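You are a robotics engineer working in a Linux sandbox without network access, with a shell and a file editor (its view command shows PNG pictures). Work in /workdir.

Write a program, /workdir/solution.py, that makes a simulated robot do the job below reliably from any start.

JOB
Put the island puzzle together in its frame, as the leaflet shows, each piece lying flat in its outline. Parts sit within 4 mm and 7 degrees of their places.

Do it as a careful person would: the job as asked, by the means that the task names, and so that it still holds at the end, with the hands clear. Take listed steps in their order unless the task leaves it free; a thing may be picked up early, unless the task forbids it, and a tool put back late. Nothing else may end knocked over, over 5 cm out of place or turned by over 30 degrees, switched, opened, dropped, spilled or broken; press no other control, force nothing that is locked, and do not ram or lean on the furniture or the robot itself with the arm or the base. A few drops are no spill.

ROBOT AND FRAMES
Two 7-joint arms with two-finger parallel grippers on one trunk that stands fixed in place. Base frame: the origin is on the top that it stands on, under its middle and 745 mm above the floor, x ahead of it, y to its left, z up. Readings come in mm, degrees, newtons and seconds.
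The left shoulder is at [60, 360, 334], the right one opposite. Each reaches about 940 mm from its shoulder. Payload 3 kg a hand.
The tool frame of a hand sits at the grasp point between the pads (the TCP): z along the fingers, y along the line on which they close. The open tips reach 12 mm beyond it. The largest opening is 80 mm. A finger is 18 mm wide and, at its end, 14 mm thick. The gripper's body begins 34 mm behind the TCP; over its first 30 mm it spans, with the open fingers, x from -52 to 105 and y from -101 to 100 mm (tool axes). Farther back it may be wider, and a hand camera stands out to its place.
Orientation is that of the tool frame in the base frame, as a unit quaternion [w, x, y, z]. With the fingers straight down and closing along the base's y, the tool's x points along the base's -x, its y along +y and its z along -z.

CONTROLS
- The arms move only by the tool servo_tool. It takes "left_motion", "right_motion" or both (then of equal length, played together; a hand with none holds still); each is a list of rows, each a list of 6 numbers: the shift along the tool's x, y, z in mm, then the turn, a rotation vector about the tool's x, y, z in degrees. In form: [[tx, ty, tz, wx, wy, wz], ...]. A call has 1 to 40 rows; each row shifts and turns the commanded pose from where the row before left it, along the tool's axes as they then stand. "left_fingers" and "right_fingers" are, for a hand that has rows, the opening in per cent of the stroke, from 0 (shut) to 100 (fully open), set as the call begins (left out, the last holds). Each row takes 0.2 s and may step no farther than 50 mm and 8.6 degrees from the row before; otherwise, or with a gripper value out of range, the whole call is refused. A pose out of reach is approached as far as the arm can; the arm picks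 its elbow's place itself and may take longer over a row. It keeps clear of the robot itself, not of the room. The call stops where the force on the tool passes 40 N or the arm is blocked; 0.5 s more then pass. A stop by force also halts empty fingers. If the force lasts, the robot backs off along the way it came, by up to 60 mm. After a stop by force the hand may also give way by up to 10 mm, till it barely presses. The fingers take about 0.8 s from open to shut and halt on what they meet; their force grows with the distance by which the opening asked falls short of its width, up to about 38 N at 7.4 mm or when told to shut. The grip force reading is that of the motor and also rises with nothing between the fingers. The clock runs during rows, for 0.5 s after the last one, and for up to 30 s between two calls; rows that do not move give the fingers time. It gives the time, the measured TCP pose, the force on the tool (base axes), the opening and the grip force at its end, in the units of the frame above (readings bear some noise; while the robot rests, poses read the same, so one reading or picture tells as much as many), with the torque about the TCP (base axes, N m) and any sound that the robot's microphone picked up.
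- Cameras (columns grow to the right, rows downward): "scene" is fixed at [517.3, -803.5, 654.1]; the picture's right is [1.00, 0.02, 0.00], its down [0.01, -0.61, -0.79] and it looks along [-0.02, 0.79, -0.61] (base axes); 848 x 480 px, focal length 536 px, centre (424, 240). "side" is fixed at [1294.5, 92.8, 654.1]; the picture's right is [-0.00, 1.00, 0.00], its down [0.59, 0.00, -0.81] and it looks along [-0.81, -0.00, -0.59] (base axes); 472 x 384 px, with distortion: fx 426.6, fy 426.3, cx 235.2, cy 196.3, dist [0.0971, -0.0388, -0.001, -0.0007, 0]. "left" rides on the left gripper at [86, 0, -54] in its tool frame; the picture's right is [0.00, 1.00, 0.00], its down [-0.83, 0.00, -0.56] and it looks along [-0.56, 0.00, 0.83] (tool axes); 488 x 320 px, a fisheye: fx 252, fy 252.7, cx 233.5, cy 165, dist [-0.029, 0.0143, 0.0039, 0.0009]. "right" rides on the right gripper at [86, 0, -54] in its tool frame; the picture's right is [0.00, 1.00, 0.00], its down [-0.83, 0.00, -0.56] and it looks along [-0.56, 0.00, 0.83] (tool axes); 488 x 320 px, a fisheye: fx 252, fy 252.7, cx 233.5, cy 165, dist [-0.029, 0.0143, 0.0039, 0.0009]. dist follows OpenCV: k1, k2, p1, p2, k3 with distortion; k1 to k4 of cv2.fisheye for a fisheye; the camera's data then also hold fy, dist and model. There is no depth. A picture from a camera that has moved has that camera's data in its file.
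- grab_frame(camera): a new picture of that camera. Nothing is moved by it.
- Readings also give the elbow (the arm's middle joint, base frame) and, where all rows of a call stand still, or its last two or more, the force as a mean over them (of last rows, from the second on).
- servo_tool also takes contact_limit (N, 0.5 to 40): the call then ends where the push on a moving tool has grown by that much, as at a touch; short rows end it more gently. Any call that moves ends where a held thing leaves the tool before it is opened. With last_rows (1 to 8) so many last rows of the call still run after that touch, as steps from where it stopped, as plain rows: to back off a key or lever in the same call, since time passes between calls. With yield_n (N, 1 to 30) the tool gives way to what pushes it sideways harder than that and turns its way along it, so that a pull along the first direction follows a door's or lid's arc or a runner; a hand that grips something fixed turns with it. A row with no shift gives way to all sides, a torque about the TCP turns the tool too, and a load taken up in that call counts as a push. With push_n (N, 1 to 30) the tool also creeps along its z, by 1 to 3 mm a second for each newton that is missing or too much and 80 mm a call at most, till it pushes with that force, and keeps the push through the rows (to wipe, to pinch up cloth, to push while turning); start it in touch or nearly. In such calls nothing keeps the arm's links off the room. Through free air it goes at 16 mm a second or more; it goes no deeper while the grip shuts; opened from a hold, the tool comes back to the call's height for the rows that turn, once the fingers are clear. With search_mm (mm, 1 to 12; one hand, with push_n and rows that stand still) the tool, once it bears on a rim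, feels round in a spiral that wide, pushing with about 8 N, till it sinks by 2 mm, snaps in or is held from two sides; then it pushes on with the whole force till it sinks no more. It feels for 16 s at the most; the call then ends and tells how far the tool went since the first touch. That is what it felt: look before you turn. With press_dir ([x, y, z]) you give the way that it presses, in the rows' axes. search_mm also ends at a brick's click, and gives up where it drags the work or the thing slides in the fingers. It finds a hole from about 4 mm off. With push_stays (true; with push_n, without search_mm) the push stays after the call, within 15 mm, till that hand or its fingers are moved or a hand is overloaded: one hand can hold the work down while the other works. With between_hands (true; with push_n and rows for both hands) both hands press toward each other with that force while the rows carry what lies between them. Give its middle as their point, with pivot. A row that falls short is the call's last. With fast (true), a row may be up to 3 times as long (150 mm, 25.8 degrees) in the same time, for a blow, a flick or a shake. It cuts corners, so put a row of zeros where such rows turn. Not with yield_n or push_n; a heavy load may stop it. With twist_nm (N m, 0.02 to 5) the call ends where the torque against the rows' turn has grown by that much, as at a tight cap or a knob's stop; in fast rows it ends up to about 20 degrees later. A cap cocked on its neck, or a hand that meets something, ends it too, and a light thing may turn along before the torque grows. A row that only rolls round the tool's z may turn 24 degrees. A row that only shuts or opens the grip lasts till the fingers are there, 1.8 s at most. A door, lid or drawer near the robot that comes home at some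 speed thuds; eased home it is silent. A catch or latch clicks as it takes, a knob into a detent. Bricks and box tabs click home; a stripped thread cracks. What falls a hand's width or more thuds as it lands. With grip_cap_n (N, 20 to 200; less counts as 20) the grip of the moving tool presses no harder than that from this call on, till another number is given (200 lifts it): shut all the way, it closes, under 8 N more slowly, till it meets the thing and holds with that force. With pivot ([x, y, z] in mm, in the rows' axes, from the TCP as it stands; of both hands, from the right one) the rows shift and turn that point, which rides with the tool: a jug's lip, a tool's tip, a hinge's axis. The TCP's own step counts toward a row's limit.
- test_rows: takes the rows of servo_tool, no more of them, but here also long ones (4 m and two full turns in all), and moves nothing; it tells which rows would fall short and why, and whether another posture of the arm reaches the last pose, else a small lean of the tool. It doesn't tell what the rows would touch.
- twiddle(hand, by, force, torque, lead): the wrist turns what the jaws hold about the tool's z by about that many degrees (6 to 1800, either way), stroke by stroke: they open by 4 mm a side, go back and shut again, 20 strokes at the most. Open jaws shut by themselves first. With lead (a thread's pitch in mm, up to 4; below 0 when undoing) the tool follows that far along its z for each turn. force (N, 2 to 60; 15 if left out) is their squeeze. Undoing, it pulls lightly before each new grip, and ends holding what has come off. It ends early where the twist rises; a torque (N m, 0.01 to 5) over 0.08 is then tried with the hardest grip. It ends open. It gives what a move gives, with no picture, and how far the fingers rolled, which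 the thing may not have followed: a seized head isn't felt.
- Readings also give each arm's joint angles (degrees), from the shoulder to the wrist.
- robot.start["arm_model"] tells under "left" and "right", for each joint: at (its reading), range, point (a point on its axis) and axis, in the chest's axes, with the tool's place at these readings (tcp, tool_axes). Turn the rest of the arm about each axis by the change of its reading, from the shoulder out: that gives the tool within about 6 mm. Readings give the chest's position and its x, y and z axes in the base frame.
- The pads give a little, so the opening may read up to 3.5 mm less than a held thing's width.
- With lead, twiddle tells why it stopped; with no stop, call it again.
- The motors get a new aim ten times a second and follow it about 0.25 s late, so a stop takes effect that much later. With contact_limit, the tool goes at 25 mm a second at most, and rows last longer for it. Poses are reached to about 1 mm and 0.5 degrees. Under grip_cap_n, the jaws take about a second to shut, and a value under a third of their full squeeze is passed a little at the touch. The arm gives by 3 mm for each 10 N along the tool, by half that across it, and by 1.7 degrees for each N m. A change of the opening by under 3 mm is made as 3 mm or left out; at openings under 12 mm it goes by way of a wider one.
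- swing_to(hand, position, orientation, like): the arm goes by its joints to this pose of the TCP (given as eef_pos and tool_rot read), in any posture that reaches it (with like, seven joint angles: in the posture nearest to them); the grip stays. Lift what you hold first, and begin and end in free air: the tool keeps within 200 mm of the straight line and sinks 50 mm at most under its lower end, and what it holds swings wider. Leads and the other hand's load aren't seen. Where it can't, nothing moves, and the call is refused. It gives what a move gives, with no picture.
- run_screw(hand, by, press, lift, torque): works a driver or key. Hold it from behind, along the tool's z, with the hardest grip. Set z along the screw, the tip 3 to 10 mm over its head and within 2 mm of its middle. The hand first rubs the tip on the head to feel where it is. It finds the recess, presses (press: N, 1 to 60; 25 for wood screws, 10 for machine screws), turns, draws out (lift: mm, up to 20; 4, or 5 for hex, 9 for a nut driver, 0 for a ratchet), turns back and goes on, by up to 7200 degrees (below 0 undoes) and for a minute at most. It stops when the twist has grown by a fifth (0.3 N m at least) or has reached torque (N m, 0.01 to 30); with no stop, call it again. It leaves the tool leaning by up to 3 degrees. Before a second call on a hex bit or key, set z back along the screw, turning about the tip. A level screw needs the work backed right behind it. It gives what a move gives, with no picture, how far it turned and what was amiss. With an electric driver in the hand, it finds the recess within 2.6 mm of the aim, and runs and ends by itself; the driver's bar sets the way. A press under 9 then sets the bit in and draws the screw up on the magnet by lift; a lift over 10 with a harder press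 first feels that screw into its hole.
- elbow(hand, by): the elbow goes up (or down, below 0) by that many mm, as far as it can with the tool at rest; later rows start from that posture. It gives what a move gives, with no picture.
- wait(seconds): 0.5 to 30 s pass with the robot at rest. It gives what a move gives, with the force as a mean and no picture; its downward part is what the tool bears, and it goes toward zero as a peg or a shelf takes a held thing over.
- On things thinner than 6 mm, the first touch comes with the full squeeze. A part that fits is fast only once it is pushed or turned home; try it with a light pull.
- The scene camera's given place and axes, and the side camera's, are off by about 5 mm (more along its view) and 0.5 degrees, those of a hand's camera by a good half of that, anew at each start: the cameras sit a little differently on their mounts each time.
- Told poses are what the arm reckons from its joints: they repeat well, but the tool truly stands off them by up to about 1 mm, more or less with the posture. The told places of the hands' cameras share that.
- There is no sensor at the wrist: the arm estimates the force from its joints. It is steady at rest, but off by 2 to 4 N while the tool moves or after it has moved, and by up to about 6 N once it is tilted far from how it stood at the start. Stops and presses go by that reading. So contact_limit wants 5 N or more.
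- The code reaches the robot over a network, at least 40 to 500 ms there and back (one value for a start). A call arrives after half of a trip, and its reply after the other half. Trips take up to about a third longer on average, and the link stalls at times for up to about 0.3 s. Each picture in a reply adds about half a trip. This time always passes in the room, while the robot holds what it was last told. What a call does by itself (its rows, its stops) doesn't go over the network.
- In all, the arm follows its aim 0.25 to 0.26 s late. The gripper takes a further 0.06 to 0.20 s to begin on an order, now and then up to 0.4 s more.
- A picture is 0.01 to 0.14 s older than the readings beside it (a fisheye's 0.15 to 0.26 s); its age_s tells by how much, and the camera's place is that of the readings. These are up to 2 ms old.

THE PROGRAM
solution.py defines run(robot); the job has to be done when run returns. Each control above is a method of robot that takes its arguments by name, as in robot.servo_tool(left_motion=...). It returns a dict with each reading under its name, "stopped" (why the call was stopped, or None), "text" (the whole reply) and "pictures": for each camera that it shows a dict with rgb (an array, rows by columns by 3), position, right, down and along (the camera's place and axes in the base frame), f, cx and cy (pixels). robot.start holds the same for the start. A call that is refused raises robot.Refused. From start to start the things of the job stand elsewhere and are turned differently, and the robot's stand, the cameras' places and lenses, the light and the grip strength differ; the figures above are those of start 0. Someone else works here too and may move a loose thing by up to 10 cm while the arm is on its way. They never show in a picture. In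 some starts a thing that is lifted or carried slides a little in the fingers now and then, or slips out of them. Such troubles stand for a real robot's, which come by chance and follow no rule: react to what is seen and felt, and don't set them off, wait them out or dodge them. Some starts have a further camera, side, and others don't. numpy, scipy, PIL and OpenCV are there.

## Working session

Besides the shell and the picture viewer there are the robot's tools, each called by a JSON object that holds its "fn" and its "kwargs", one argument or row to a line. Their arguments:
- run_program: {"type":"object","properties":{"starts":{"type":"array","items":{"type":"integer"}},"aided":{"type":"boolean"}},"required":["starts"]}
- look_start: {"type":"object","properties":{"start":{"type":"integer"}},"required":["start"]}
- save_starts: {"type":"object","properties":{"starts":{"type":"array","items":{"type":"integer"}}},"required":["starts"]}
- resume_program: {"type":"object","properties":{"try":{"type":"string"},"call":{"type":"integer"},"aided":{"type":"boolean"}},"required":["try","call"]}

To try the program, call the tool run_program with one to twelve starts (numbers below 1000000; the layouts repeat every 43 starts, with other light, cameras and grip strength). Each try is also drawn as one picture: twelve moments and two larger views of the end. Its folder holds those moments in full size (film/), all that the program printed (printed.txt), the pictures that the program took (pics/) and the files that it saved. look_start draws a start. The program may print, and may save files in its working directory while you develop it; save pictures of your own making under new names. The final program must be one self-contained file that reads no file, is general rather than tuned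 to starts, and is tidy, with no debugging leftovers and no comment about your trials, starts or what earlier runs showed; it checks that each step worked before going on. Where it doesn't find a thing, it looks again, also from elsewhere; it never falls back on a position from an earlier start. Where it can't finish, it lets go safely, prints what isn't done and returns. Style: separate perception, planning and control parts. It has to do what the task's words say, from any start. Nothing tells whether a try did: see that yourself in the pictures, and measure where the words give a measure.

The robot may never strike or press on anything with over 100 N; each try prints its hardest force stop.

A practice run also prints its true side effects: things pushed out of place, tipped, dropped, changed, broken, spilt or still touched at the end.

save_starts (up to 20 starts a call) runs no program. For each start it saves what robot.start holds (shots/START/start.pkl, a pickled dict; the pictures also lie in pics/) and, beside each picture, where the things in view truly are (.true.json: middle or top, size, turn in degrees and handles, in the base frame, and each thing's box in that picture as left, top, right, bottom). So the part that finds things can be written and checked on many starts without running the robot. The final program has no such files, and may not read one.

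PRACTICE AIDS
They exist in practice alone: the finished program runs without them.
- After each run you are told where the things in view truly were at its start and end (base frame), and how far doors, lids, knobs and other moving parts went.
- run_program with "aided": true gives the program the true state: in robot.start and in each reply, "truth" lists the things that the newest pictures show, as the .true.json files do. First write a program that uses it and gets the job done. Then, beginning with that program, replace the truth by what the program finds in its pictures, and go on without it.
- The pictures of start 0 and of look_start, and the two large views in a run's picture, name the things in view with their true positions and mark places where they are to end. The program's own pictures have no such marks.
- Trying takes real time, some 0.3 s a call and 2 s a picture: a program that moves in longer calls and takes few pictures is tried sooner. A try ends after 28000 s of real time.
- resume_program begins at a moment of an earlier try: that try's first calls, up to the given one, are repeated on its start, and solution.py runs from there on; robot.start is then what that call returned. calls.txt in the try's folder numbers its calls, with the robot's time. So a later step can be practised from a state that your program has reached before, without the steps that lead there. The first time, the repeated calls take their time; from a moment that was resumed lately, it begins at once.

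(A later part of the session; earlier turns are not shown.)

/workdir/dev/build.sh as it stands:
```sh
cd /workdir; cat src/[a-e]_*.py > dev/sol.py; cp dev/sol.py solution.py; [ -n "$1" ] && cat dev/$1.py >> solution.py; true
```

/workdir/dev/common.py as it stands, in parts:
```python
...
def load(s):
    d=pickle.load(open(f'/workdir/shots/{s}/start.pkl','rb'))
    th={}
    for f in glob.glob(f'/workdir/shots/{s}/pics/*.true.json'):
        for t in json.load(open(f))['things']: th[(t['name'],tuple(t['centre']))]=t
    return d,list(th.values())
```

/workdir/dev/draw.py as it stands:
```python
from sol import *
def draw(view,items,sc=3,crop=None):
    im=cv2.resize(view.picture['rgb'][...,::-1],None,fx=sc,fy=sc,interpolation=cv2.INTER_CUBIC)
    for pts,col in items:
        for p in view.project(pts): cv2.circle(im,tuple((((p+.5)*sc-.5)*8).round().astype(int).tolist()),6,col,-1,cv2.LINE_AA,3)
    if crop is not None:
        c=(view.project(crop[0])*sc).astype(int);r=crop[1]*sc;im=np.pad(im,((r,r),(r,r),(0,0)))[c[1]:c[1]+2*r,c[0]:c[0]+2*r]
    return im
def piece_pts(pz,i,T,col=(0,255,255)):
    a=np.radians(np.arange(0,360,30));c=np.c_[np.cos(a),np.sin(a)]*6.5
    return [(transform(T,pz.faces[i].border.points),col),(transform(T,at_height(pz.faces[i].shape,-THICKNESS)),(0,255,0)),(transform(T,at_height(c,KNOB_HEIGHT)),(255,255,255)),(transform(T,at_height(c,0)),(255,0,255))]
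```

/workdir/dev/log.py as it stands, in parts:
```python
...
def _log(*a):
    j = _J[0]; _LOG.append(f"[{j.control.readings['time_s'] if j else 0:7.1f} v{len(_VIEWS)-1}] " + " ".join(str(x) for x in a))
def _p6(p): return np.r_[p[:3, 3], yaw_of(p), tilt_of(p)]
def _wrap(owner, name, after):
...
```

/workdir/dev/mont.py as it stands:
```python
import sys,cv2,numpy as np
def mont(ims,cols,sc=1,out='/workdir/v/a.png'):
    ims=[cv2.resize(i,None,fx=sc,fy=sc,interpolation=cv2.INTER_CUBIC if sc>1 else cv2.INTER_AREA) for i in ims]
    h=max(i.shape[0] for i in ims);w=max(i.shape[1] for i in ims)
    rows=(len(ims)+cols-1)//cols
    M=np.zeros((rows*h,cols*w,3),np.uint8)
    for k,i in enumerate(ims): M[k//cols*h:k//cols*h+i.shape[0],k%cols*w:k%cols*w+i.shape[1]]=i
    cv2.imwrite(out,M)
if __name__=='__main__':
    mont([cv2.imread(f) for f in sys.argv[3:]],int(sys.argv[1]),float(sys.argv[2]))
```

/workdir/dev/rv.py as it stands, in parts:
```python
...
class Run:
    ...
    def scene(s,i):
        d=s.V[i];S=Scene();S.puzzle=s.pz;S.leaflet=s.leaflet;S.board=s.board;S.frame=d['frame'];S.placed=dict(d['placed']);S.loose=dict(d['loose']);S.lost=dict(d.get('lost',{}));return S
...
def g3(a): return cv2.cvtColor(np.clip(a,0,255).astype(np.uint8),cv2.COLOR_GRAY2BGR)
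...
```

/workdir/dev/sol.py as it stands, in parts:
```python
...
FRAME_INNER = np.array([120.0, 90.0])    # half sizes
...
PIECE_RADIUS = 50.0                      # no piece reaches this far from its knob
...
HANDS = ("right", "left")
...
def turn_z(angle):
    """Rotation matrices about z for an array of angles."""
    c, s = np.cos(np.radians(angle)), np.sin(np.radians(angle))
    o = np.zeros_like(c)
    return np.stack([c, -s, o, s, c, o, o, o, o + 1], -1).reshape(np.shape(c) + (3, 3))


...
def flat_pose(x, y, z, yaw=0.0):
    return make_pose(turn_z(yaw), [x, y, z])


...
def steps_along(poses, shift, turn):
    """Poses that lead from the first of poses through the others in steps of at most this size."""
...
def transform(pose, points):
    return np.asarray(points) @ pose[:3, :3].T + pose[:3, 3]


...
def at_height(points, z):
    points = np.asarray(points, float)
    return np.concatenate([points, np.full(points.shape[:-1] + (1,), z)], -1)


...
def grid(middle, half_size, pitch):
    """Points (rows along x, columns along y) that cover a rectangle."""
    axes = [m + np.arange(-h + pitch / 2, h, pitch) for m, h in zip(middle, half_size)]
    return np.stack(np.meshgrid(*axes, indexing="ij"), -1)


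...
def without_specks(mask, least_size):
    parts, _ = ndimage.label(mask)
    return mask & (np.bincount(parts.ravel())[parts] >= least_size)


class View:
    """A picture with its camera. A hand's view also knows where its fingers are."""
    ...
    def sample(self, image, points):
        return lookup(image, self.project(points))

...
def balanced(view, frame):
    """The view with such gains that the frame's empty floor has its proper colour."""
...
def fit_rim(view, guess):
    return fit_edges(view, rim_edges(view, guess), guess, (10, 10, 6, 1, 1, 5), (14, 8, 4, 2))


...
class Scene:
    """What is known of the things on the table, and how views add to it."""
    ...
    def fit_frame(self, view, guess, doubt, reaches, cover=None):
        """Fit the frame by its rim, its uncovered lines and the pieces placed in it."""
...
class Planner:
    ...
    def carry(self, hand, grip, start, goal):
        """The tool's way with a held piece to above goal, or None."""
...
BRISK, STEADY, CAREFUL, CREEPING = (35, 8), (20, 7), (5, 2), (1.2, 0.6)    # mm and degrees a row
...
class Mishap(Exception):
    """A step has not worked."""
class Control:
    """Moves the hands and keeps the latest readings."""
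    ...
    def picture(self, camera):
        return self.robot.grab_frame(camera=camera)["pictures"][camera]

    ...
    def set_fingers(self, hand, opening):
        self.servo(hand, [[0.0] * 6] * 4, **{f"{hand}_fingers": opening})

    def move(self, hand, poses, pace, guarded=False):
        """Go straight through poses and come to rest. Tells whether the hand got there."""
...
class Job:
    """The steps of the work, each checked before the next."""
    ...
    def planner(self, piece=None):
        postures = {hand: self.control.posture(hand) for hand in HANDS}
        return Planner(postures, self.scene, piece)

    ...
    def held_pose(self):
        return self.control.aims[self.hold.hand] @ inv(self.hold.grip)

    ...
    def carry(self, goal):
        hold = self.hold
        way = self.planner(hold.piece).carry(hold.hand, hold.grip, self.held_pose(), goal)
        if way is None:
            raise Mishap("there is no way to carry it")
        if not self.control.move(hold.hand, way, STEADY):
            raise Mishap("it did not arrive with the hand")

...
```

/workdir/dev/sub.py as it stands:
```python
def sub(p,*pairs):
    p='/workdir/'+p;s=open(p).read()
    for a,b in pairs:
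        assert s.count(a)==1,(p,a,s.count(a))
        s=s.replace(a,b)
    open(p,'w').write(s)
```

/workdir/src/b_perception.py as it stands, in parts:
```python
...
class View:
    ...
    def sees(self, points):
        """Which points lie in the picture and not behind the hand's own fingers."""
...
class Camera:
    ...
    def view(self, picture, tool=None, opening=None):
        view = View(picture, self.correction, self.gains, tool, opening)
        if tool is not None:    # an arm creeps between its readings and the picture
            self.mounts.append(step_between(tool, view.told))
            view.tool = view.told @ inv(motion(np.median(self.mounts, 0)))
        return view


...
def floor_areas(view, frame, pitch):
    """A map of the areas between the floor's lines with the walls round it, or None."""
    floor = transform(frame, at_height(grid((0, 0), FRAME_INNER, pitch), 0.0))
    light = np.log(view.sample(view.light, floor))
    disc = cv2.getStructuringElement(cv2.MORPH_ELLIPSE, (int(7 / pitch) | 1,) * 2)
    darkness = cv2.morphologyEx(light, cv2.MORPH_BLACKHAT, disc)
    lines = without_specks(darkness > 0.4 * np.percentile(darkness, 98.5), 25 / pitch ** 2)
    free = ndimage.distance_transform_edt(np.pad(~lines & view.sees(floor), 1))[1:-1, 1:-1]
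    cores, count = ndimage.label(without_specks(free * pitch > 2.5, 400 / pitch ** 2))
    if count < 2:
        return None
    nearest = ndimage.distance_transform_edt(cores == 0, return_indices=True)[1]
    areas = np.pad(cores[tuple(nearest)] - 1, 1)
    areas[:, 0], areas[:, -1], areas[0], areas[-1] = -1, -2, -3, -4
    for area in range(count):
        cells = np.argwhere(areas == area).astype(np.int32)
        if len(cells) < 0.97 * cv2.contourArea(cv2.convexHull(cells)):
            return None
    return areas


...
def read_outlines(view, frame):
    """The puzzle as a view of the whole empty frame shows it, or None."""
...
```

```bash
cd /workdir/dev && cat > chaos_tail.py <<'E'

# ---- dev only: test of the recovery code by self-made faults
_RNG = [None]; _DONE = set()
def _rng(j):
    if _RNG[0] is None: _RNG[0] = np.random.default_rng(int(j.control.robot.start['pictures']['scene']['rgb'].sum()) % 100000)
    return _RNG[0]
_carry = Job.carry
def _chaos_carry(j, goal):
    h = j.hold; r = _rng(j)
    if ('d', h.piece) not in _DONE:
        _DONE.add(('d', h.piece)); u = r.random()
        if u < CHAOS[0] and len(j.scene.placed) >= 2:
            way = j.planner(h.piece).carry(h.hand, h.grip, j.held_pose(), goal)
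            if way is not None:
                steps = steps_along([j.control.aims[h.hand], *way], 10, 7)
                k = max(len(steps) - int(r.integers(0, 16)), 1)
                j.control.move(h.hand, list(steps[:k][::-2][::-1]), STEADY)
                j.control.set_fingers(h.hand, 30); j.control.set_fingers(h.hand, 0)
                _log('CHAOS drop', h.piece, _p6(j.held_pose()), 'in frame', (inv(j.scene.frame) @ j.held_pose())[:2, 3])
                raise Mishap('test drop')
        elif u < CHAOS[0] + CHAOS[1] and u >= CHAOS[0]:
            d = flat_pose(*r.uniform(-50, 50, 2), 0, r.uniform(-15, 15)); old = j.scene.frame; j.scene.frame = old @ d
            _log('CHAOS frame', _p6(d)); goal = j.scene.frame @ inv(old) @ goal
    return _carry(j, goal)
Job.carry = _chaos_carry
_sight = Job.sight_entry; _BIAS = {}
def _chaos_sight(j):
    frame, entry = _sight(j); p = j.hold.piece; r = _rng(j)
    if p not in _BIAS:
        _BIAS[p] = (j.attempts[p], turn_z(r.uniform(0, 360))[:, 0] * r.choice([2.0, 5.0])) if r.random() < CHAOS[2] else (-1, 0)
        if _BIAS[p][0] > 0: _log('CHAOS bias', p, _BIAS[p])
    return frame, entry + (_BIAS[p][1] if _BIAS[p][0] == j.attempts[p] else 0)
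Job.sight_entry = _chaos_sight
def _pic(c, camera):
    R = c.robot.grab_frame(camera=camera); c.truth = R.get('truth'); return R['pictures'][camera]
Control.picture = _pic
_wrap(Job, 'view', lambda r, j, cam: _VIEWS[-1].__setitem__('truth', j.control.truth))
E
cat log.py chaos_tail.py > chaos.py; echo "CHAOS = (0.6, 0.1, 0.2)" >> chaos.py; sh build.sh chaos; cd ..; python -c "import solution"
```

```text
(no output)
```

{"fn": "run_program", "kwargs": {
  "starts": [32,4,51,44,61,67],
  "aided": true
}}

```text
start 32: the program ran to its end; ended at 1053 s after 516 calls; force stops 0; side effects: none; picture: runs/011_start32/film.png
truly, at the start (base frame, mm): puzzle piece middle [531.0, 249.0, 23.0], turned -21.0 degrees; puzzle piece middle [209.0, -378.0, 18.0], turned -122.0 degrees; puzzle piece middle [281.0, -84.0, 23.0], turned 43.0 degrees; puzzle piece middle [598.0, 151.0, 23.0], turned 11.0 degrees; puzzle piece middle [394.0, -210.0, 23.0], turned -9.0 degrees; puzzle piece middle [318.0, -319.0, 23.0], turned 121.0 degrees; puzzle piece middle [600.0, 336.0, 23.0], turned -124.0 degrees; puzzle piece middle [825.0, 216.0, 23.0], turned 75.0 degrees; puzzle piece middle [119.0, -176.0, 23.0], turned 92.0 degrees; puzzle piece middle [650.0, 235.0, 23.0], turned -41.0 degrees; puzzle piece middle [211.0, -157.0, 23.0], turned 117.0 degrees; puzzle piece middle [499.0, -148.0, 23.0], turned -24.0 degrees; puzzle piece middle [704.0, 104.0, 23.0], turned 97.0 degrees; red work board middle [456.0, 11.0, 5.0], turned 45.0 degrees; puzzle frame middle [438.0, 28.0, 15.0], turned 45.0 degrees; island puzzle leaflet middle [255.0, 233.0, 133.0], turned 43.0 degrees
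truly, at the end (base frame, mm): puzzle piece middle [333.0, 7.0, 28.0], turned 45.0 degrees; puzzle piece middle [372.0, 52.0, 28.0], turned 45.0 degrees; puzzle piece middle [417.0, 84.0, 28.0], turned 45.0 degrees; puzzle piece middle [456.0, 132.0, 28.0], turned 45.0 degrees; puzzle piece middle [378.0, -39.0, 28.0], turned 45.0 degrees; puzzle piece middle [395.0, 7.0, 28.0], turned 45.0 degrees; puzzle piece middle [438.0, 20.0, 28.0], turned 45.0 degrees; puzzle piece middle [472.0, 63.0, 28.0], turned 45.0 degrees; puzzle piece middle [505.0, 99.0, 28.0], turned 45.0 degrees; puzzle piece middle [420.0, -76.0, 28.0], turned 45.0 degrees; puzzle piece middle [454.0, -33.0, 28.0], turned 45.0 degrees; puzzle piece middle [499.0, 5.0, 28.0], turned 45.0 degrees; puzzle piece middle [540.0, 49.0, 28.0], turned 45.0 degrees
Piece 0: test drop.
Piece 4: test drop.
Piece 11: test drop.
Piece 12: test drop.
Piece 5: test drop.
Piece 7: test drop.
Piece 9: test drop.
The puzzle is complete.
robot s 1053.0 real s 1488 views 130 SHORT 2 MISHAP 7 SLID 1 SEEK 3 STAGE 1 worst [1.7  1.56 0.55 0.48]

start 4: the program ran to its end; ended at 3576 s after 2010 calls; force stops 0; side effects: none; picture: runs/011_start4/film.png
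truly, at the start (base frame, mm): puzzle piece middle [585.0, 265.0, 23.0], turned -19.0 degrees; puzzle piece middle [330.0, -389.0, 23.0], turned 180.0 degrees; puzzle piece middle [308.0, -58.0, 23.0], turned 69.0 degrees; puzzle piece middle [669.0, 151.0, 23.0], turned 11.0 degrees; puzzle piece middle [520.0, -223.0, 23.0], turned -1.0 degrees; puzzle piece middle [363.0, -231.0, 23.0], turned 88.0 degrees; puzzle piece middle [718.0, 282.0, 23.0], turned -48.0 degrees; puzzle piece middle [830.0, 322.0, 21.0], turned -118.0 degrees; puzzle piece middle [769.0, 181.0, 23.0], turned 52.0 degrees; puzzle piece middle [282.0, -157.0, 23.0], turned 117.0 degrees; puzzle piece middle [382.0, -129.0, 23.0], turned 1.0 degrees; puzzle piece middle [900.0, 210.0, 23.0], turned 157.0 degrees; red work board middle [527.0, 10.0, 5.0], turned 45.0 degrees; puzzle frame middle [509.0, 28.0, 15.0], turned 45.0 degrees; island puzzle leaflet middle [240.0, 207.0, 133.0], turned 34.0 degrees
truly, at the end (base frame, mm): puzzle piece middle [403.0, 8.0, 28.0], turned 45.0 degrees; puzzle piece middle [443.0, 53.0, 28.0], turned 45.0 degrees; puzzle piece middle [487.0, 85.0, 28.0], turned 45.0 degrees; puzzle piece middle [527.0, 133.0, 28.0], turned 45.0 degrees; puzzle piece middle [520.0, -223.0, 23.0], turned -1.0 degrees; puzzle piece middle [467.0, 6.0, 28.0], turned 45.0 degrees; puzzle piece middle [509.0, 21.0, 28.0], turned 45.0 degrees; puzzle piece middle [542.0, 66.0, 28.0], turned 45.0 degrees; puzzle piece middle [575.0, 101.0, 28.0], turned 45.0 degrees; puzzle piece middle [769.0, 182.0, 23.0], turned 52.0 degrees; puzzle piece middle [415.0, -91.0, 32.0], turned 75.0 degrees; puzzle piece middle [572.0, 8.0, 28.0], turned 45.0 degrees; puzzle piece middle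 [611.0, 51.0, 28.0], turned 45.0 degrees
Piece 0: it is not to be found.
Piece 0: it is not to be found.
Piece 0: it is not to be found.
Piece 0: it is not to be found.
Piece 0: it is not to be found.
Piece 1: the frame is not where it was.
Piece 10: it has left the fingers.
Piece 4: test drop.
Piece 7: test drop.
Piece 3: it is not where it was seen.
Piece 3: it is not where it was seen.
Piece 3: it is not where it was seen.
Piece 3: it is not where it was seen.
Piece 3: it is not where it was seen.
Piece 2: test drop.
Piece 5: test drop.
Piece 0: it is not to be found.
Piece 0: it is not to be found.
Piece 0: it is not to be found.
Piece 0: it is not to be found.
Piece 0: it is not to be found.
Piece 3: it is not where it was seen.
Piece 3: it is not where it was seen.
Piece 3: it is not where it was seen.
Piece 3: it is not where it was seen.
Piece 3: it is not where it was seen.
Piece 0: it is not to be found.
Piece 0: it is not to be found.
Piece 0: it is not to be found.
Piece 0: it is not to be found.
Piece 0: it is not to be found.
Piece 3: it is not where it was seen.
Piece 3: it is not where it was seen.
Piece 3: it is not where it was seen.
Piece 3: it is not where it was seen.
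Piece 3: test drop.
Not done: 2 of 12 pieces are not in their outlines.
robot s 3576.0 real s 4656 views 553 SHORT 4 MISHAP 36 SLID 2 SEEK 3 STAGE 2 worst [1.41 1.2  0.34 0.59]

start 51: the program ran to its end; ended at 1148 s after 664 calls; force stops 0; side effects: none; picture: runs/011_start51/film.png
truly, at the start (base frame, mm): puzzle piece middle [597.0, 230.0, 23.0], turned 25.0 degrees; puzzle piece middle [333.0, -386.0, 23.0], turned -153.0 degrees; puzzle piece middle [308.0, -58.0, 23.0], turned 69.0 degrees; puzzle piece middle [669.0, 151.0, 23.0], turned 11.0 degrees; puzzle piece middle [700.0, -35.0, 23.0], turned 51.0 degrees; puzzle piece middle [194.0, -311.0, 14.0], turned 42.0 degrees; puzzle piece middle [691.0, 349.0, 23.0], turned -27.0 degrees; puzzle piece middle [868.0, 287.0, 21.0], turned -51.0 degrees; puzzle piece middle [189.0, -176.0, 23.0], turned 93.0 degrees; puzzle piece middle [813.0, 177.0, 23.0], turned -122.0 degrees; puzzle piece middle [282.0, -156.0, 23.0], turned 117.0 degrees; puzzle piece middle [382.0, -129.0, 23.0], turned 1.0 degrees; puzzle piece middle [744.0, 77.0, 23.0], turned 53.0 degrees; island puzzle leaflet middle [337.0, 276.0, 133.0], turned 42.0 degrees; red work board middle [527.0, 11.0, 5.0], turned 45.0 degrees; puzzle frame middle [509.0, 28.0, 15.0], turned 45.0 degrees
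truly, at the end (base frame, mm): puzzle piece middle [404.0, 6.0, 28.0], turned 45.0 degrees; puzzle piece middle [443.0, 51.0, 28.0], turned 44.0 degrees; puzzle piece middle [489.0, 83.0, 28.0], turned 44.0 degrees; puzzle piece middle [528.0, 131.0, 28.0], turned 45.0 degrees; puzzle piece middle [450.0, -40.0, 28.0], turned 44.0 degrees; puzzle piece middle [466.0, 6.0, 28.0], turned 45.0 degrees; puzzle piece middle [509.0, 20.0, 28.0], turned 45.0 degrees; puzzle piece middle [545.0, 62.0, 28.0], turned 45.0 degrees; puzzle piece middle [578.0, 98.0, 28.0], turned 45.0 degrees; puzzle piece middle [491.0, -76.0, 28.0], turned 45.0 degrees; puzzle piece middle [525.0, -34.0, 28.0], turned 44.0 degrees; puzzle piece middle [571.0, 4.0, 28.0], turned 45.0 degrees; puzzle piece middle [612.0, 48.0, 28.0], turned 45.0 degrees
Piece 0: test drop.
Piece 4: test drop.
Piece 8: test drop.
Piece 12: test drop.
Piece 10: no arm has a way there.
Piece 10: no arm has a way there.
Piece 10: no arm has a way there.
Piece 10: no arm has a way there.
Piece 10: no arm has a way there.
Piece 5: test drop.
Piece 7: test drop.
Piece 9: test drop.
Piece 3: test drop.
Piece 6: test drop.
Piece 10: test drop.
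Piece 10: it does not go in.
The puzzle is complete.
robot s 1147.9 real s 1644 views 154 SHORT 6 MISHAP 16 SLID 0 SEEK 10 STAGE 1 worst [1.38 1.5  0.69 0.6 ]

start 44: the program ran to its end; ended at 7640 s after 3706 calls; force stops 0; side effects: none; picture: runs/011_start44/film.png
truly, at the start (base frame, mm): puzzle piece middle [409.0, 35.0, 23.0], turned 70.0 degrees; puzzle piece middle [526.0, -654.0, 14.0], turned -58.0 degrees; puzzle piece middle [409.0, -373.0, 23.0], turned 114.0 degrees; puzzle piece middle [516.0, 30.0, 23.0], turned 56.0 degrees; puzzle piece middle [656.0, -345.0, 23.0], turned 120.0 degrees; puzzle piece middle [593.0, -463.0, 23.0], turned 100.0 degrees; puzzle piece middle [418.0, 139.0, 23.0], turned -71.0 degrees; puzzle piece middle [578.0, 264.0, 21.0], turned -37.0 degrees; puzzle piece middle [408.0, -541.0, 23.0], turned 138.0 degrees; puzzle piece middle [567.0, 155.0, 23.0], turned 102.0 degrees; puzzle piece middle [460.0, -461.0, 23.0], turned 162.0 degrees; puzzle piece middle [664.0, -140.0, 23.0], turned 79.0 degrees; puzzle piece middle [643.0, 29.0, 23.0], turned 90.0 degrees; puzzle frame middle [490.0, -170.0, 15.0], turned 90.0 degrees; red work board middle [515.0, -170.0, 5.0], turned 90.0 degrees; red t-shirt middle [490.0, 536.0, 28.0], its own corners (two of the hem, then the upper outer ends) [[553.0, 518.0, 2.0], [524.0, 605.0, 2.0], [494.0, 632.0, 1.0], [534.0, 454.0, 1.0]], the middle of its top edge [390.0, 557.0, 2.0], 20% lying open
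truly, at the end (base frame, mm): puzzle piece middle [384.0, -209.0, 28.0], turned 98.0 degrees; puzzle piece middle [371.0, -151.0, 28.0], turned 98.0 degrees; puzzle piece middle [371.0, -97.0, 28.0], turned 98.0 degrees; puzzle piece middle [505.0, 68.0, 23.0], turned 39.0 degrees; puzzle piece middle [656.0, -345.0, 23.0], turned 120.0 degrees; puzzle piece middle [422.0, -159.0, 28.0], turned 98.0 degrees; puzzle piece middle [574.0, 7.0, 23.0], turned -62.0 degrees; puzzle piece middle [424.0, -70.0, 28.0], turned 101.0 degrees; puzzle piece middle [412.0, -17.0, 28.0], turned 98.0 degrees; puzzle piece middle [357.0, -35.0, 28.0], turned -82.0 degrees; puzzle piece middle [460.0, -461.0, 23.0], turned 162.0 degrees; puzzle piece middle [578.0, -81.0, 23.0], turned 98.0 degrees; puzzle piece middle [473.0, -17.0, 28.0], turned 98.0 degrees
ce 4: test drop.
Piece 8: it does not lie in its outline.
Piece 8: it does not lie in its outline.
Piece 8: it does not lie in its outline.
Piece 8: it does not lie in its outline.
Piece 8: it does not lie in its outline.
Piece 7: it does not go in.
Piece 7: it does not go in.
Piece 7: it does not go in.
Piece 7: it does not go in.
Piece 7: it does not go in.
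Piece 3: it is not where it was seen.
Piece 3: it is not where it was seen.
Piece 3: it is not where it was seen.
Piece 3: it is not where it was seen.
Piece 3: it is not where it was seen.
Piece 2: test drop.
Piece 5: it does not go in.
Piece 5: it does not go in.
Piece 5: it does not go in.
Piece 5: it does not go in.
Piece 0: it is not to be found.
Piece 0: it is not to be found.
Piece 0: it is not to be found.
Piece 0: it is not to be found.
Piece 0: it is not to be found.
Piece 8: it does not lie in its outline.
Piece 8: it does not lie in its outline.
Piece 8: it does not lie in its outline.
Piece 8: it does not lie in its outline.
Piece 8: it does not lie in its outline.
Piece 7: it does not go in.
Piece 7: it does not go in.
Piece 7: it does not go in.
Piece 7: it does not go in.
Piece 7: it does not go in.
Piece 3: it is not where it was seen.
Piece 3: it is not where it was seen.
Piece 3: it is not where it was seen.
Piece 3: it is not where it was seen.
Piece 3: it is not where it was seen.
Piece 5: it does not go in.
Piece 5: it does not go in.
Piece 5: it does not go in.
Piece 5: it does not go in.
Piece 5: it does not go in.
Piece 0: it is not to be found.
Piece 0: it is not to be found.
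Piece 0: it is not to be found.
Piece 0: it is not to be found.
Piece 0: it is not to be found.
Piece 8: it does not lie in its outline.
Piece 8: it does not lie in its outline.
Piece 8: it does not lie in its outline.
Piece 8: it does not lie in its outline.
Piece 8: it does not lie in its outline.
Piece 7: it does not go in.
Piece 7: it does not lie in its outline.
Piece 7: it does not go in.
Piece 7: it does not go in.
Piece 7: it does not go in.
Piece 3: it is not where it was seen.
Piece 3: it is not where it was seen.
Piece 3: it is not where it was seen.
Piece 3: it is not where it was seen.
Piece 3: it is not where it was seen.
Piece 5: it does not go in.
Piece 5: it does not go in.
Piece 5: it does not go in.
Piece 5: it does not go in.
Not done: 5 of 12 pieces are not in their outlines.
robot s 7639.6 real s 9654 views 1015 SHORT 168 MISHAP 77 SLID 20 SEEK 8 STAGE 2 worst [2.09 2.76 0.73 0.83]

start 61: the program ran to its end; ended at 4447 s after 2430 calls; force stops 0; side effects: none; picture: runs/011_start61/film.png
truly, at the start (base frame, mm): puzzle piece middle [459.0, 185.0, 23.0], turned 70.0 degrees; puzzle piece middle [597.0, -320.0, 23.0], turned -83.0 degrees; puzzle piece middle [459.0, -223.0, 23.0], turned 114.0 degrees; puzzle piece middle [506.0, 389.0, 23.0], turned -121.0 degrees; puzzle piece middle [715.0, -171.0, 23.0], turned 164.0 degrees; puzzle piece middle [495.0, -509.0, 14.0], turned 90.0 degrees; puzzle piece middle [511.0, 266.0, 23.0], turned 116.0 degrees; puzzle piece middle [622.0, 396.0, 23.0], turned 15.0 degrees; puzzle piece middle [458.0, -391.0, 23.0], turned 138.0 degrees; puzzle piece middle [615.0, 272.0, 23.0], turned 97.0 degrees; puzzle piece middle [510.0, -311.0, 23.0], turned 162.0 degrees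; puzzle piece middle [679.0, -286.0, 23.0], turned 4.0 degrees; puzzle piece middle [671.0, 181.0, 23.0], turned 98.0 degrees; puzzle frame middle [540.0, -20.0, 15.0], turned 90.0 degrees; red work board middle [565.0, -20.0, 5.0], turned 90.0 degrees; red t-shirt middle [540.0, 686.0, 28.0], its own corners (two of the hem, then the upper outer ends) [[603.0, 668.0, 2.0], [574.0, 755.0, 2.0], [544.0, 782.0, 1.0], [584.0, 604.0, 1.0]], the middle of its top edge [440.0, 707.0, 2.0], 20% lying open
truly, at the end (base frame, mm): puzzle piece middle [480.0, -108.0, 28.0], turned 90.0 degrees; puzzle piece middle [476.0, -48.0, 28.0], turned 90.0 degrees; puzzle piece middle [485.0, 6.0, 28.0], turned 90.0 degrees; puzzle piece middle [478.0, 68.0, 28.0], turned 90.0 degrees; puzzle piece middle [715.0, -171.0, 23.0], turned 164.0 degrees; puzzle piece middle [526.0, -64.0, 28.0], turned 90.0 degrees; puzzle piece middle [545.0, -24.0, 28.0], turned 90.0 degrees; puzzle piece middle [537.0, 31.0, 28.0], turned 90.0 degrees; puzzle piece middle [535.0, 80.0, 28.0], turned 90.0 degrees; puzzle piece middle [615.0, 272.0, 23.0], turned 97.0 degrees; puzzle piece middle [510.0, -311.0, 23.0], turned 162.0 degrees; puzzle piece middle [599.0, 11.0, 28.0], turned 90.0 degrees; puzzle piece middle [596.0, 70.0, 28.0], turned 90.0 degrees
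Piece 0: it is not to be found.
Piece 0: it is not to be found.
Piece 0: it is not to be found.
Piece 0: it is not to be found.
Piece 0: it is not to be found.
Piece 11: test drop.
Piece 10: it has left the fingers.
Piece 4: test drop.
Piece 4: it is not to be found.
Piece 4: it is not to be found.
Piece 4: it is not to be found.
Piece 4: it is not to be found.
Piece 6: test drop.
Piece 6: it has left the fingers.
Piece 6: it does not go in.
Piece 7: test drop.
Piece 3: it is not where it was seen.
Piece 3: it is not where it was seen.
Piece 3: it is not where it was seen.
Piece 3: it is not where it was seen.
Piece 3: it is not where it was seen.
Piece 5: test drop.
Piece 5: it does not go in.
Piece 0: it is not to be found.
Piece 0: it is not to be found.
Piece 0: it is not to be found.
Piece 0: it is not to be found.
Piece 0: it is not to be found.
Piece 3: it is not where it was seen.
Piece 3: it is not where it was seen.
Piece 3: it is not where it was seen.
Piece 3: it is not where it was seen.
Piece 3: it is not where it was seen.
Piece 0: it is not to be found.
Piece 0: it is not to be found.
Piece 0: it is not to be found.
Piece 0: it is not to be found.
Piece 0: it is not to be found.
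Piece 3: it is not where it was seen.
Piece 3: it is not where it was seen.
Piece 3: it is not where it was seen.
Piece 3: it is not where it was seen.
Piece 3: it is not where it was seen.
Not done: 2 of 12 pieces are not in their outlines.
robot s 4446.7 real s 5574 views 659 SHORT 15 MISHAP 43 SLID 2 SEEK 4 STAGE 0 worst [1.21 1.06 0.48 0.39]

start 67: the program ran to its end; ended at 999 s after 519 calls; force stops 0; side effects: none; picture: runs/011_start67/film.png
truly, at the start (base frame, mm): puzzle piece middle [645.0, 301.0, 23.0], turned 156.0 degrees; puzzle piece middle [228.0, -316.0, 20.0], turned -148.0 degrees; puzzle piece middle [234.0, -62.0, 23.0], turned -135.0 degrees; puzzle piece middle [669.0, 151.0, 23.0], turned 11.0 degrees; puzzle piece middle [319.0, -363.0, 23.0], turned 123.0 degrees; puzzle piece middle [425.0, -281.0, 23.0], turned -61.0 degrees; puzzle piece middle [808.0, 309.0, 23.0], turned -177.0 degrees; puzzle piece middle [892.0, 230.0, 23.0], turned -60.0 degrees; puzzle piece middle [156.0, -156.0, 23.0], turned -34.0 degrees; puzzle piece middle [834.0, 139.0, 23.0], turned -22.0 degrees; puzzle piece middle [282.0, -157.0, 23.0], turned 117.0 degrees; puzzle piece middle [627.0, -90.0, 23.0], turned 4.0 degrees; puzzle piece middle [744.0, 77.0, 23.0], turned 53.0 degrees; island puzzle leaflet middle [281.0, 263.0, 133.0], turned 45.0 degrees; puzzle frame middle [509.0, 28.0, 15.0], turned 45.0 degrees; red work board middle [527.0, 10.0, 5.0], turned 45.0 degrees
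truly, at the end (base frame, mm): puzzle piece middle [403.0, 7.0, 28.0], turned 45.0 degrees; puzzle piece middle [443.0, 52.0, 28.0], turned 45.0 degrees; puzzle piece middle [488.0, 85.0, 28.0], turned 45.0 degrees; puzzle piece middle [527.0, 132.0, 28.0], turned 45.0 degrees; puzzle piece middle [449.0, -39.0, 28.0], turned 45.0 degrees; puzzle piece middle [465.0, 7.0, 28.0], turned 45.0 degrees; puzzle piece middle [509.0, 20.0, 28.0], turned 44.0 degrees; puzzle piece middle [543.0, 63.0, 28.0], turned 45.0 degrees; puzzle piece middle [577.0, 99.0, 28.0], turned 45.0 degrees; puzzle piece middle [491.0, -76.0, 28.0], turned 45.0 degrees; puzzle piece middle [524.0, -34.0, 28.0], turned 45.0 degrees; puzzle piece middle [570.0, 5.0, 28.0], turned 45.0 degrees; puzzle piece middle [611.0, 50.0, 28.0], turned 45.0 degrees
Piece 1: the frame is not where it was.
Piece 0: test drop.
Piece 11: test drop.
Piece 12: test drop.
Piece 10: test drop.
Piece 5: test drop.
Piece 3: test drop.
The puzzle is complete.
robot s 998.7 real s 1409 views 126 SHORT 0 MISHAP 7 SLID 0 SEEK 4 STAGE 1 worst [1.41 1.71 0.62 0.45]
```

```bash
cd /workdir/dev && export OMP_NUM_THREADS=1 OPENBLAS_NUM_THREADS=1 && cat > t22.py <<'E'
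from rv import *
import re,os
# keep only the preparation views of each run in a small file
out={}
for d in sorted(glob.glob('/workdir/runs/0*_start*')):
    if not os.path.exists(d+'/views.pkl'): continue
    n,s=map(int,re.findall(r'(\d+)_start(\d+)',d)[0])
    if n<9: continue
    R=Run(n,s);V=[v for v in R.V[:16] if not v['loose']]
    out[n,s]=V;print(n,s,[v['cam'][0] for v in V],len(R.pz.pieces))
pickle.dump(out,open('prep.pkl','wb'))
E
python t22.py; cat > t23.py <<'E'
from rv import *
P=pickle.load(open('prep.pkl','rb'))
def vw(d):
    p=dict(d['picture']);p['rgb']=cv2.imdecode(p['rgb'],1);return View(p,d['corr'],d['gains'],d['tool'],d['opening'])
def first(k):
    V=[d for d in P[k] if d['cam'] in HANDS];d=V[1];v=balanced(vw(d),d['frame']);S=Scene()
    f=S.fit_frame(v,fit_rim(v,d['frame']).pose,(3,3,3,1,1,1),(4,3,2,2));return v,f
if __name__=='__main__':
    ims=[]
    for k in ((11,4),(11,44),(11,61)):
        v,f=first(k);pitch=.5
        floor=transform(f.pose,at_height(grid((0,0),FRAME_INNER,pitch),0.));light=np.log(v.sample(v.light,floor))
        disc=cv2.getStructuringElement(cv2.MORPH_ELLIPSE,(int(7/pitch)|1,)*2);dk=cv2.morphologyEx(light,cv2.MORPH_BLACKHAT,disc)
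        lines=without_specks(dk>0.4*np.percentile(dk,98.5),25/pitch**2)
        ims+=[v.picture['rgb'][...,::-1],g3(dk.T*900),g3(lines.T*255)]
    mont(ims,3)
E
python t23.py
```

```text
9 0 ['s', 's', 'l', 'r', 'r', 'r', 'r', 'l', 'l', 'l', 'l'] 13
9 2 ['s', 's', 'l', 'r', 'r', 'r', 'r', 'l', 'l', 'l', 'l'] 13
9 5 ['s', 's', 'r', 'r', 'r', 'r', 'r', 'l', 'l', 'l', 'l'] 13
10 10 ['s', 's', 'r', 'r', 'r', 'r', 'r', 'l', 'l', 'l', 'l'] 13
10 2 ['s', 's', 'l', 'r', 'r', 'r', 'r', 'l', 'l', 'l', 'l'] 13
10 27 ['s', 's', 'r', 'r', 'r', 'r', 'r', 'r', 'r', 'r', 'r', 'l', 'l', 'l', 'l'] 13
10 30 ['s', 's', 'r', 'r', 'r', 'r', 'r', 'l', 'l', 'l', 'l'] 13
10 32 ['s', 's', 'l', 'r', 'r', 'r', 'r', 'l', 'l', 'l', 'l'] 13
10 8 ['s', 's', 'l', 'r', 'r', 'r', 'r', 'l', 'l', 'l', 'l'] 13
11 32 ['s', 's', 'l', 'r', 'r', 'r', 'r', 'l', 'l', 'l', 'l'] 13
11 4 ['s', 's', 'l', 'r', 'r', 'r', 'r', 'l', 'l', 'l', 'l'] 12
11 44 ['s', 's', 'r', 'r', 'r', 'r', 'r', 'l', 'l', 'l', 'l'] 12
11 51 ['s', 's', 'r', 'r', 'r', 'r', 'r', 'l', 'l', 'l', 'l'] 13
11 61 ['s', 's', 'r', 'r', 'r', 'r', 'r', 'l', 'l', 'l', 'l'] 12
11 67 ['s', 's', 'r', 'r', 'r', 'r', 'r', 'l', 'l', 'l', 'l'] 13
```

View /workdir/v/a.png

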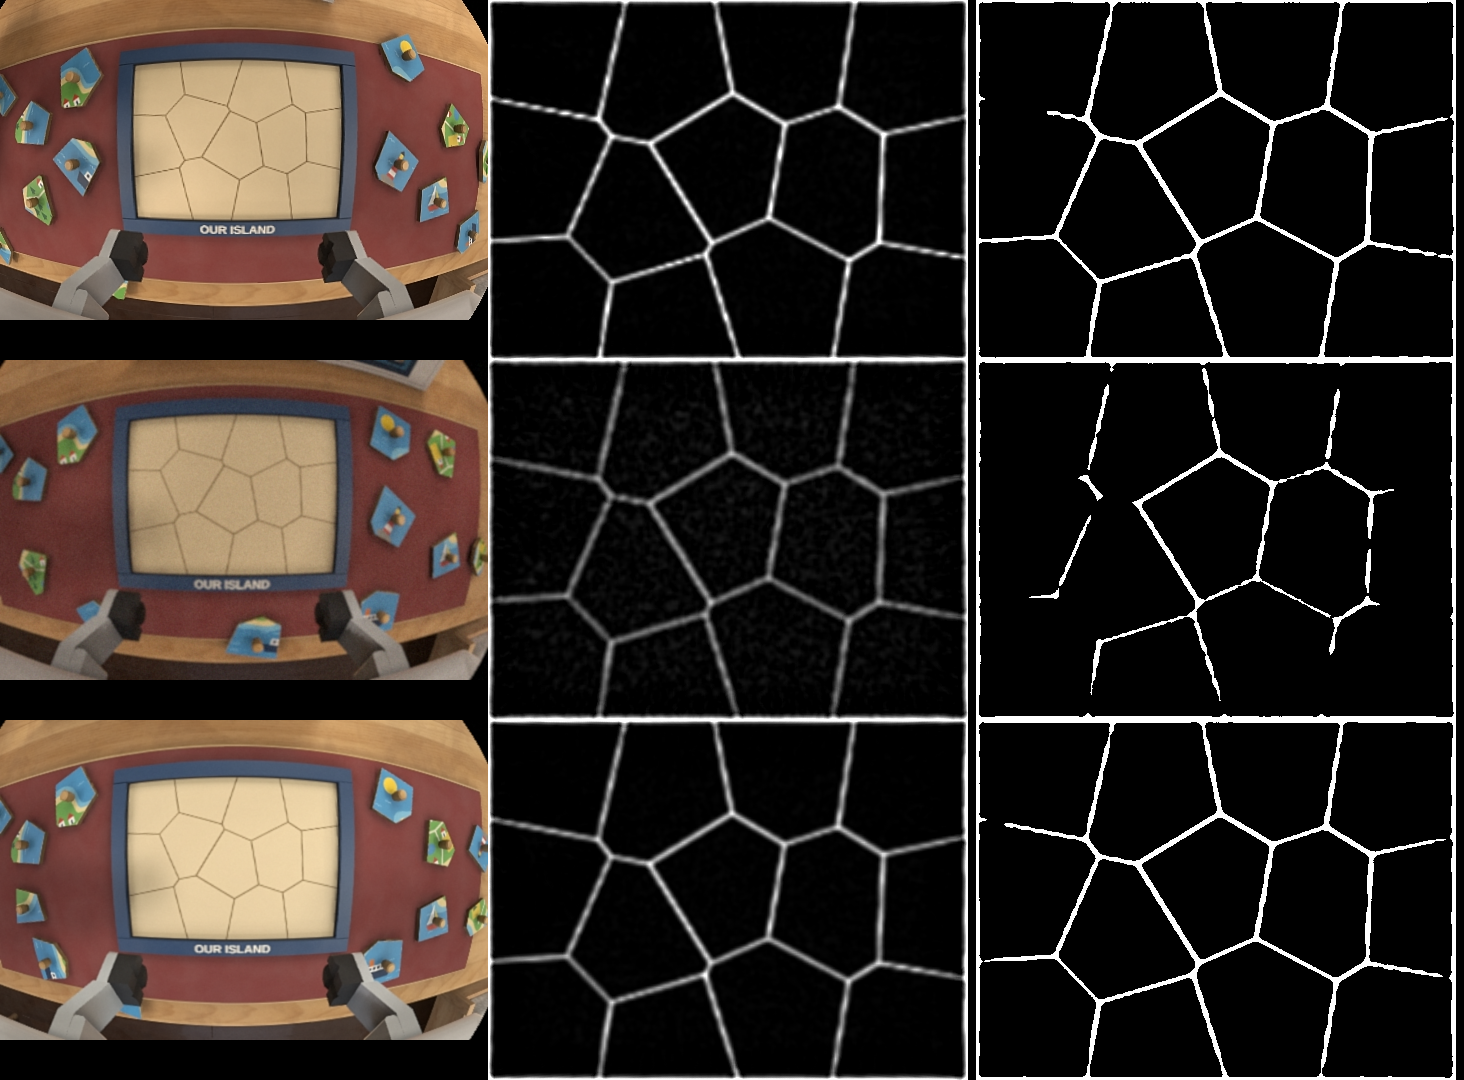

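```bash
cd /workdir/dev && export OMP_NUM_THREADS=1 OPENBLAS_NUM_THREADS=1 && python - <<'E'
from sub import sub
sub('src/b_perception.py',
('''    lines = without_specks(darkness > 0.4 * np.percentile(darkness, 98.5), 25 / pitch ** 2)
    free = ndimage.distance_transform_edt(np.pad(~lines & view.sees(floor), 1))[1:-1, 1:-1]
    cores, count = ndimage.label(without_specks(free * pitch > 2.5, 400 / pitch ** 2))
    if count < 2:
        return None
    nearest = ndimage.distance_transform_edt(cores == 0, return_indices=True)[1]
''','''    margin = int(6 / pitch)
    ground, ink = np.percentile(darkness[margin:-margin, margin:-margin], (50, 98.5))
    lines = without_specks(darkness > ground + 0.4 * (ink - ground), 25 / pitch ** 2)
    free = ndimage.distance_transform_edt(np.pad(~lines, 1))[1:-1, 1:-1]
    cores, count = ndimage.label(without_specks(free * pitch > 4, 300 / pitch ** 2))
    if count < 2 or not view.sees(floor).all():
        return None
    nearest = ndimage.distance_transform_edt(cores == 0, return_indices=True)[1]
'''),
('''        if len(cells) < 0.97 * cv2.contourArea(cv2.convexHull(cells)):
            return None
''','''        is_convex = len(cells) > 0.97 * cv2.contourArea(cv2.convexHull(cells))
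        if not is_convex or norm(cells - cells.mean(0), axis=1).max() * pitch > PIECE_RADIUS:
            return None
'''))
E
sh build.sh log; cat > t24.py <<'E'
from t23 import *
ref=None;rng=np.random.default_rng(0)
for k in P:
    V=[d for d in P[k] if d['cam'] in HANDS][1:];out=[]
    for d in V:
      for noise in (0,1):
        v=vw(d)
        if noise:
            if out[-1]=='h': continue
            v.picture['rgb']=np.clip(cv2.GaussianBlur(v.picture['rgb'].astype(np.float32),(0,0),.8)*.6+rng.normal(0,3,v.picture['rgb'].shape),0,255).astype(np.uint8)
        v=balanced(v,d['frame']);f=Scene().fit_frame(v,fit_rim(v,d['frame']).pose,(3,3,3,1,1,1),(4,3,2,2))
        if not v.sees(transform(f.pose,at_height(grid((0,0),FRAME_INNER,2.),0.))).all(): out.append('h');continue
        pz=read_outlines(v,f.pose)
        if pz is None: out.append(f'NONE({f.support:.2f})');continue
        C=np.array(list(pz.corners.values()));ref=C if ref is None else ref
        out.append(f'{len(pz.pieces)}:{cdist(C,ref).min(1).max():.1f}({f.support:.2f})')
    print(k,*[o for o in out if o!='h'])
E
python t24.py; grep "calib" ../runs/010_start27/log.txt | cut -c1-150
```

```text
(9, 0) 13:0.0(0.96) 13:0.5(0.81) 13:0.3(0.92) 13:0.5(0.79)
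(9, 2) 13:0.3(0.94) 13:0.6(0.71) 13:0.3(0.95) 13:0.5(0.83)
(9, 5) 13:0.3(0.98) 13:0.3(0.84) 13:0.2(0.99) 13:0.2(0.84)
(10, 10) 13:0.3(0.97) 13:0.3(0.87) 13:0.3(0.94) 13:0.5(0.83)
(10, 2) 13:0.5(0.96) 13:1.0(0.75) 13:0.4(0.95) 13:0.3(0.81)
(10, 27) 13:0.4(0.96) 13:0.5(0.89) 13:0.4(0.97) 13:0.5(0.87) 13:0.3(0.96) 13:0.3(0.88) 13:0.4(0.96) 13:0.5(0.87)
(10, 30) 13:0.2(0.97) 13:0.4(0.76) 13:0.2(0.96) 13:0.4(0.77)
(10, 32) 13:0.3(0.93) 13:0.5(0.76) 13:0.3(0.94) 13:0.4(0.77)
(10, 8) 13:0.4(0.95) 13:0.6(0.79) 13:0.2(0.98) 13:0.3(0.84)
(11, 32) 13:0.2(0.94) 13:0.6(0.78) 13:0.2(0.95) 13:0.5(0.80)
(11, 4) 13:0.3(0.96) 13:0.3(0.83) 13:0.2(0.95) 13:0.5(0.71)
(11, 44) 13:0.4(0.91) 13:0.4(0.70) 13:0.2(0.96) 13:0.3(0.80)
(11, 51) 13:0.2(0.98) 13:0.2(0.77) 13:0.3(0.98) 13:0.2(0.79)
(11, 61) 13:0.2(0.99) 13:0.3(0.84) 13:0.2(0.97) 13:0.3(0.81)
(11, 67) 13:0.3(0.97) 13:0.4(0.70) 13:0.3(0.96) 13:0.2(0.83)
[   27.1 v3] calib [ 0.01 -0.37  4.3   0.17  0.36  0.04] [471.02  -3.73  14.    44.81   0.  ] 0.11
[   31.4 v4] calib [-0.36  2.91  4.47  0.1   0.34  0.03] [473.24  -6.62  14.    44.79   0.  ] 0.19
[   37.2 v5] calib [0.09 3.57 4.62 0.14 0.3  0.03] [473.68  -7.03  14.    44.75   0.  ] 0.21
[   41.6 v6] calib [0.07 3.53 4.57 0.14 0.28 0.03] [473.57  -7.05  14.    44.75   0.  ] 0.2
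[   45.4 v7] calib [-0.03  3.53  4.54  0.14  0.31 -0.01] [473.55  -7.05  14.    44.78   0.  ] 0.2
[   51.6 v8] calib [-0.06  3.46  4.51  0.11  0.32  0.  ] [473.52  -7.01  14.    44.77   0.  ] 0.21
[   55.6 v9] calib [ 0.03  3.51  4.52  0.12  0.31 -0.04] [473.51  -7.03  14.    44.81   0.  ] 0.2
[   60.0 v10] calib [-0.01  3.54  4.53  0.13  0.31 -0.04] [473.48  -7.03  14.    44.82   0.  ] 0.2
[   69.8 v11] calib [ 0.   -0.1   0.79 -0.16 -0.12 -0.01] [468.48  -5.16  14.    44.76   0.  ] 0.07
[   74.1 v12] calib [ 1.59  4.33  1.23 -0.26 -0.11 -0.03] [473.1   -7.5   14.    44.77   0.  ] 0.09
[   79.7 v13] calib [ 1.75  4.02  1.22 -0.31 -0.09  0.01] [473.36  -7.35  14.    44.73   0.  ] 0.13
[   83.8 v14] calib [ 1.72  3.99  1.25 -0.31 -0.08  0.01] [473.33  -7.33  14.    44.73   0.  ] 0.12
```

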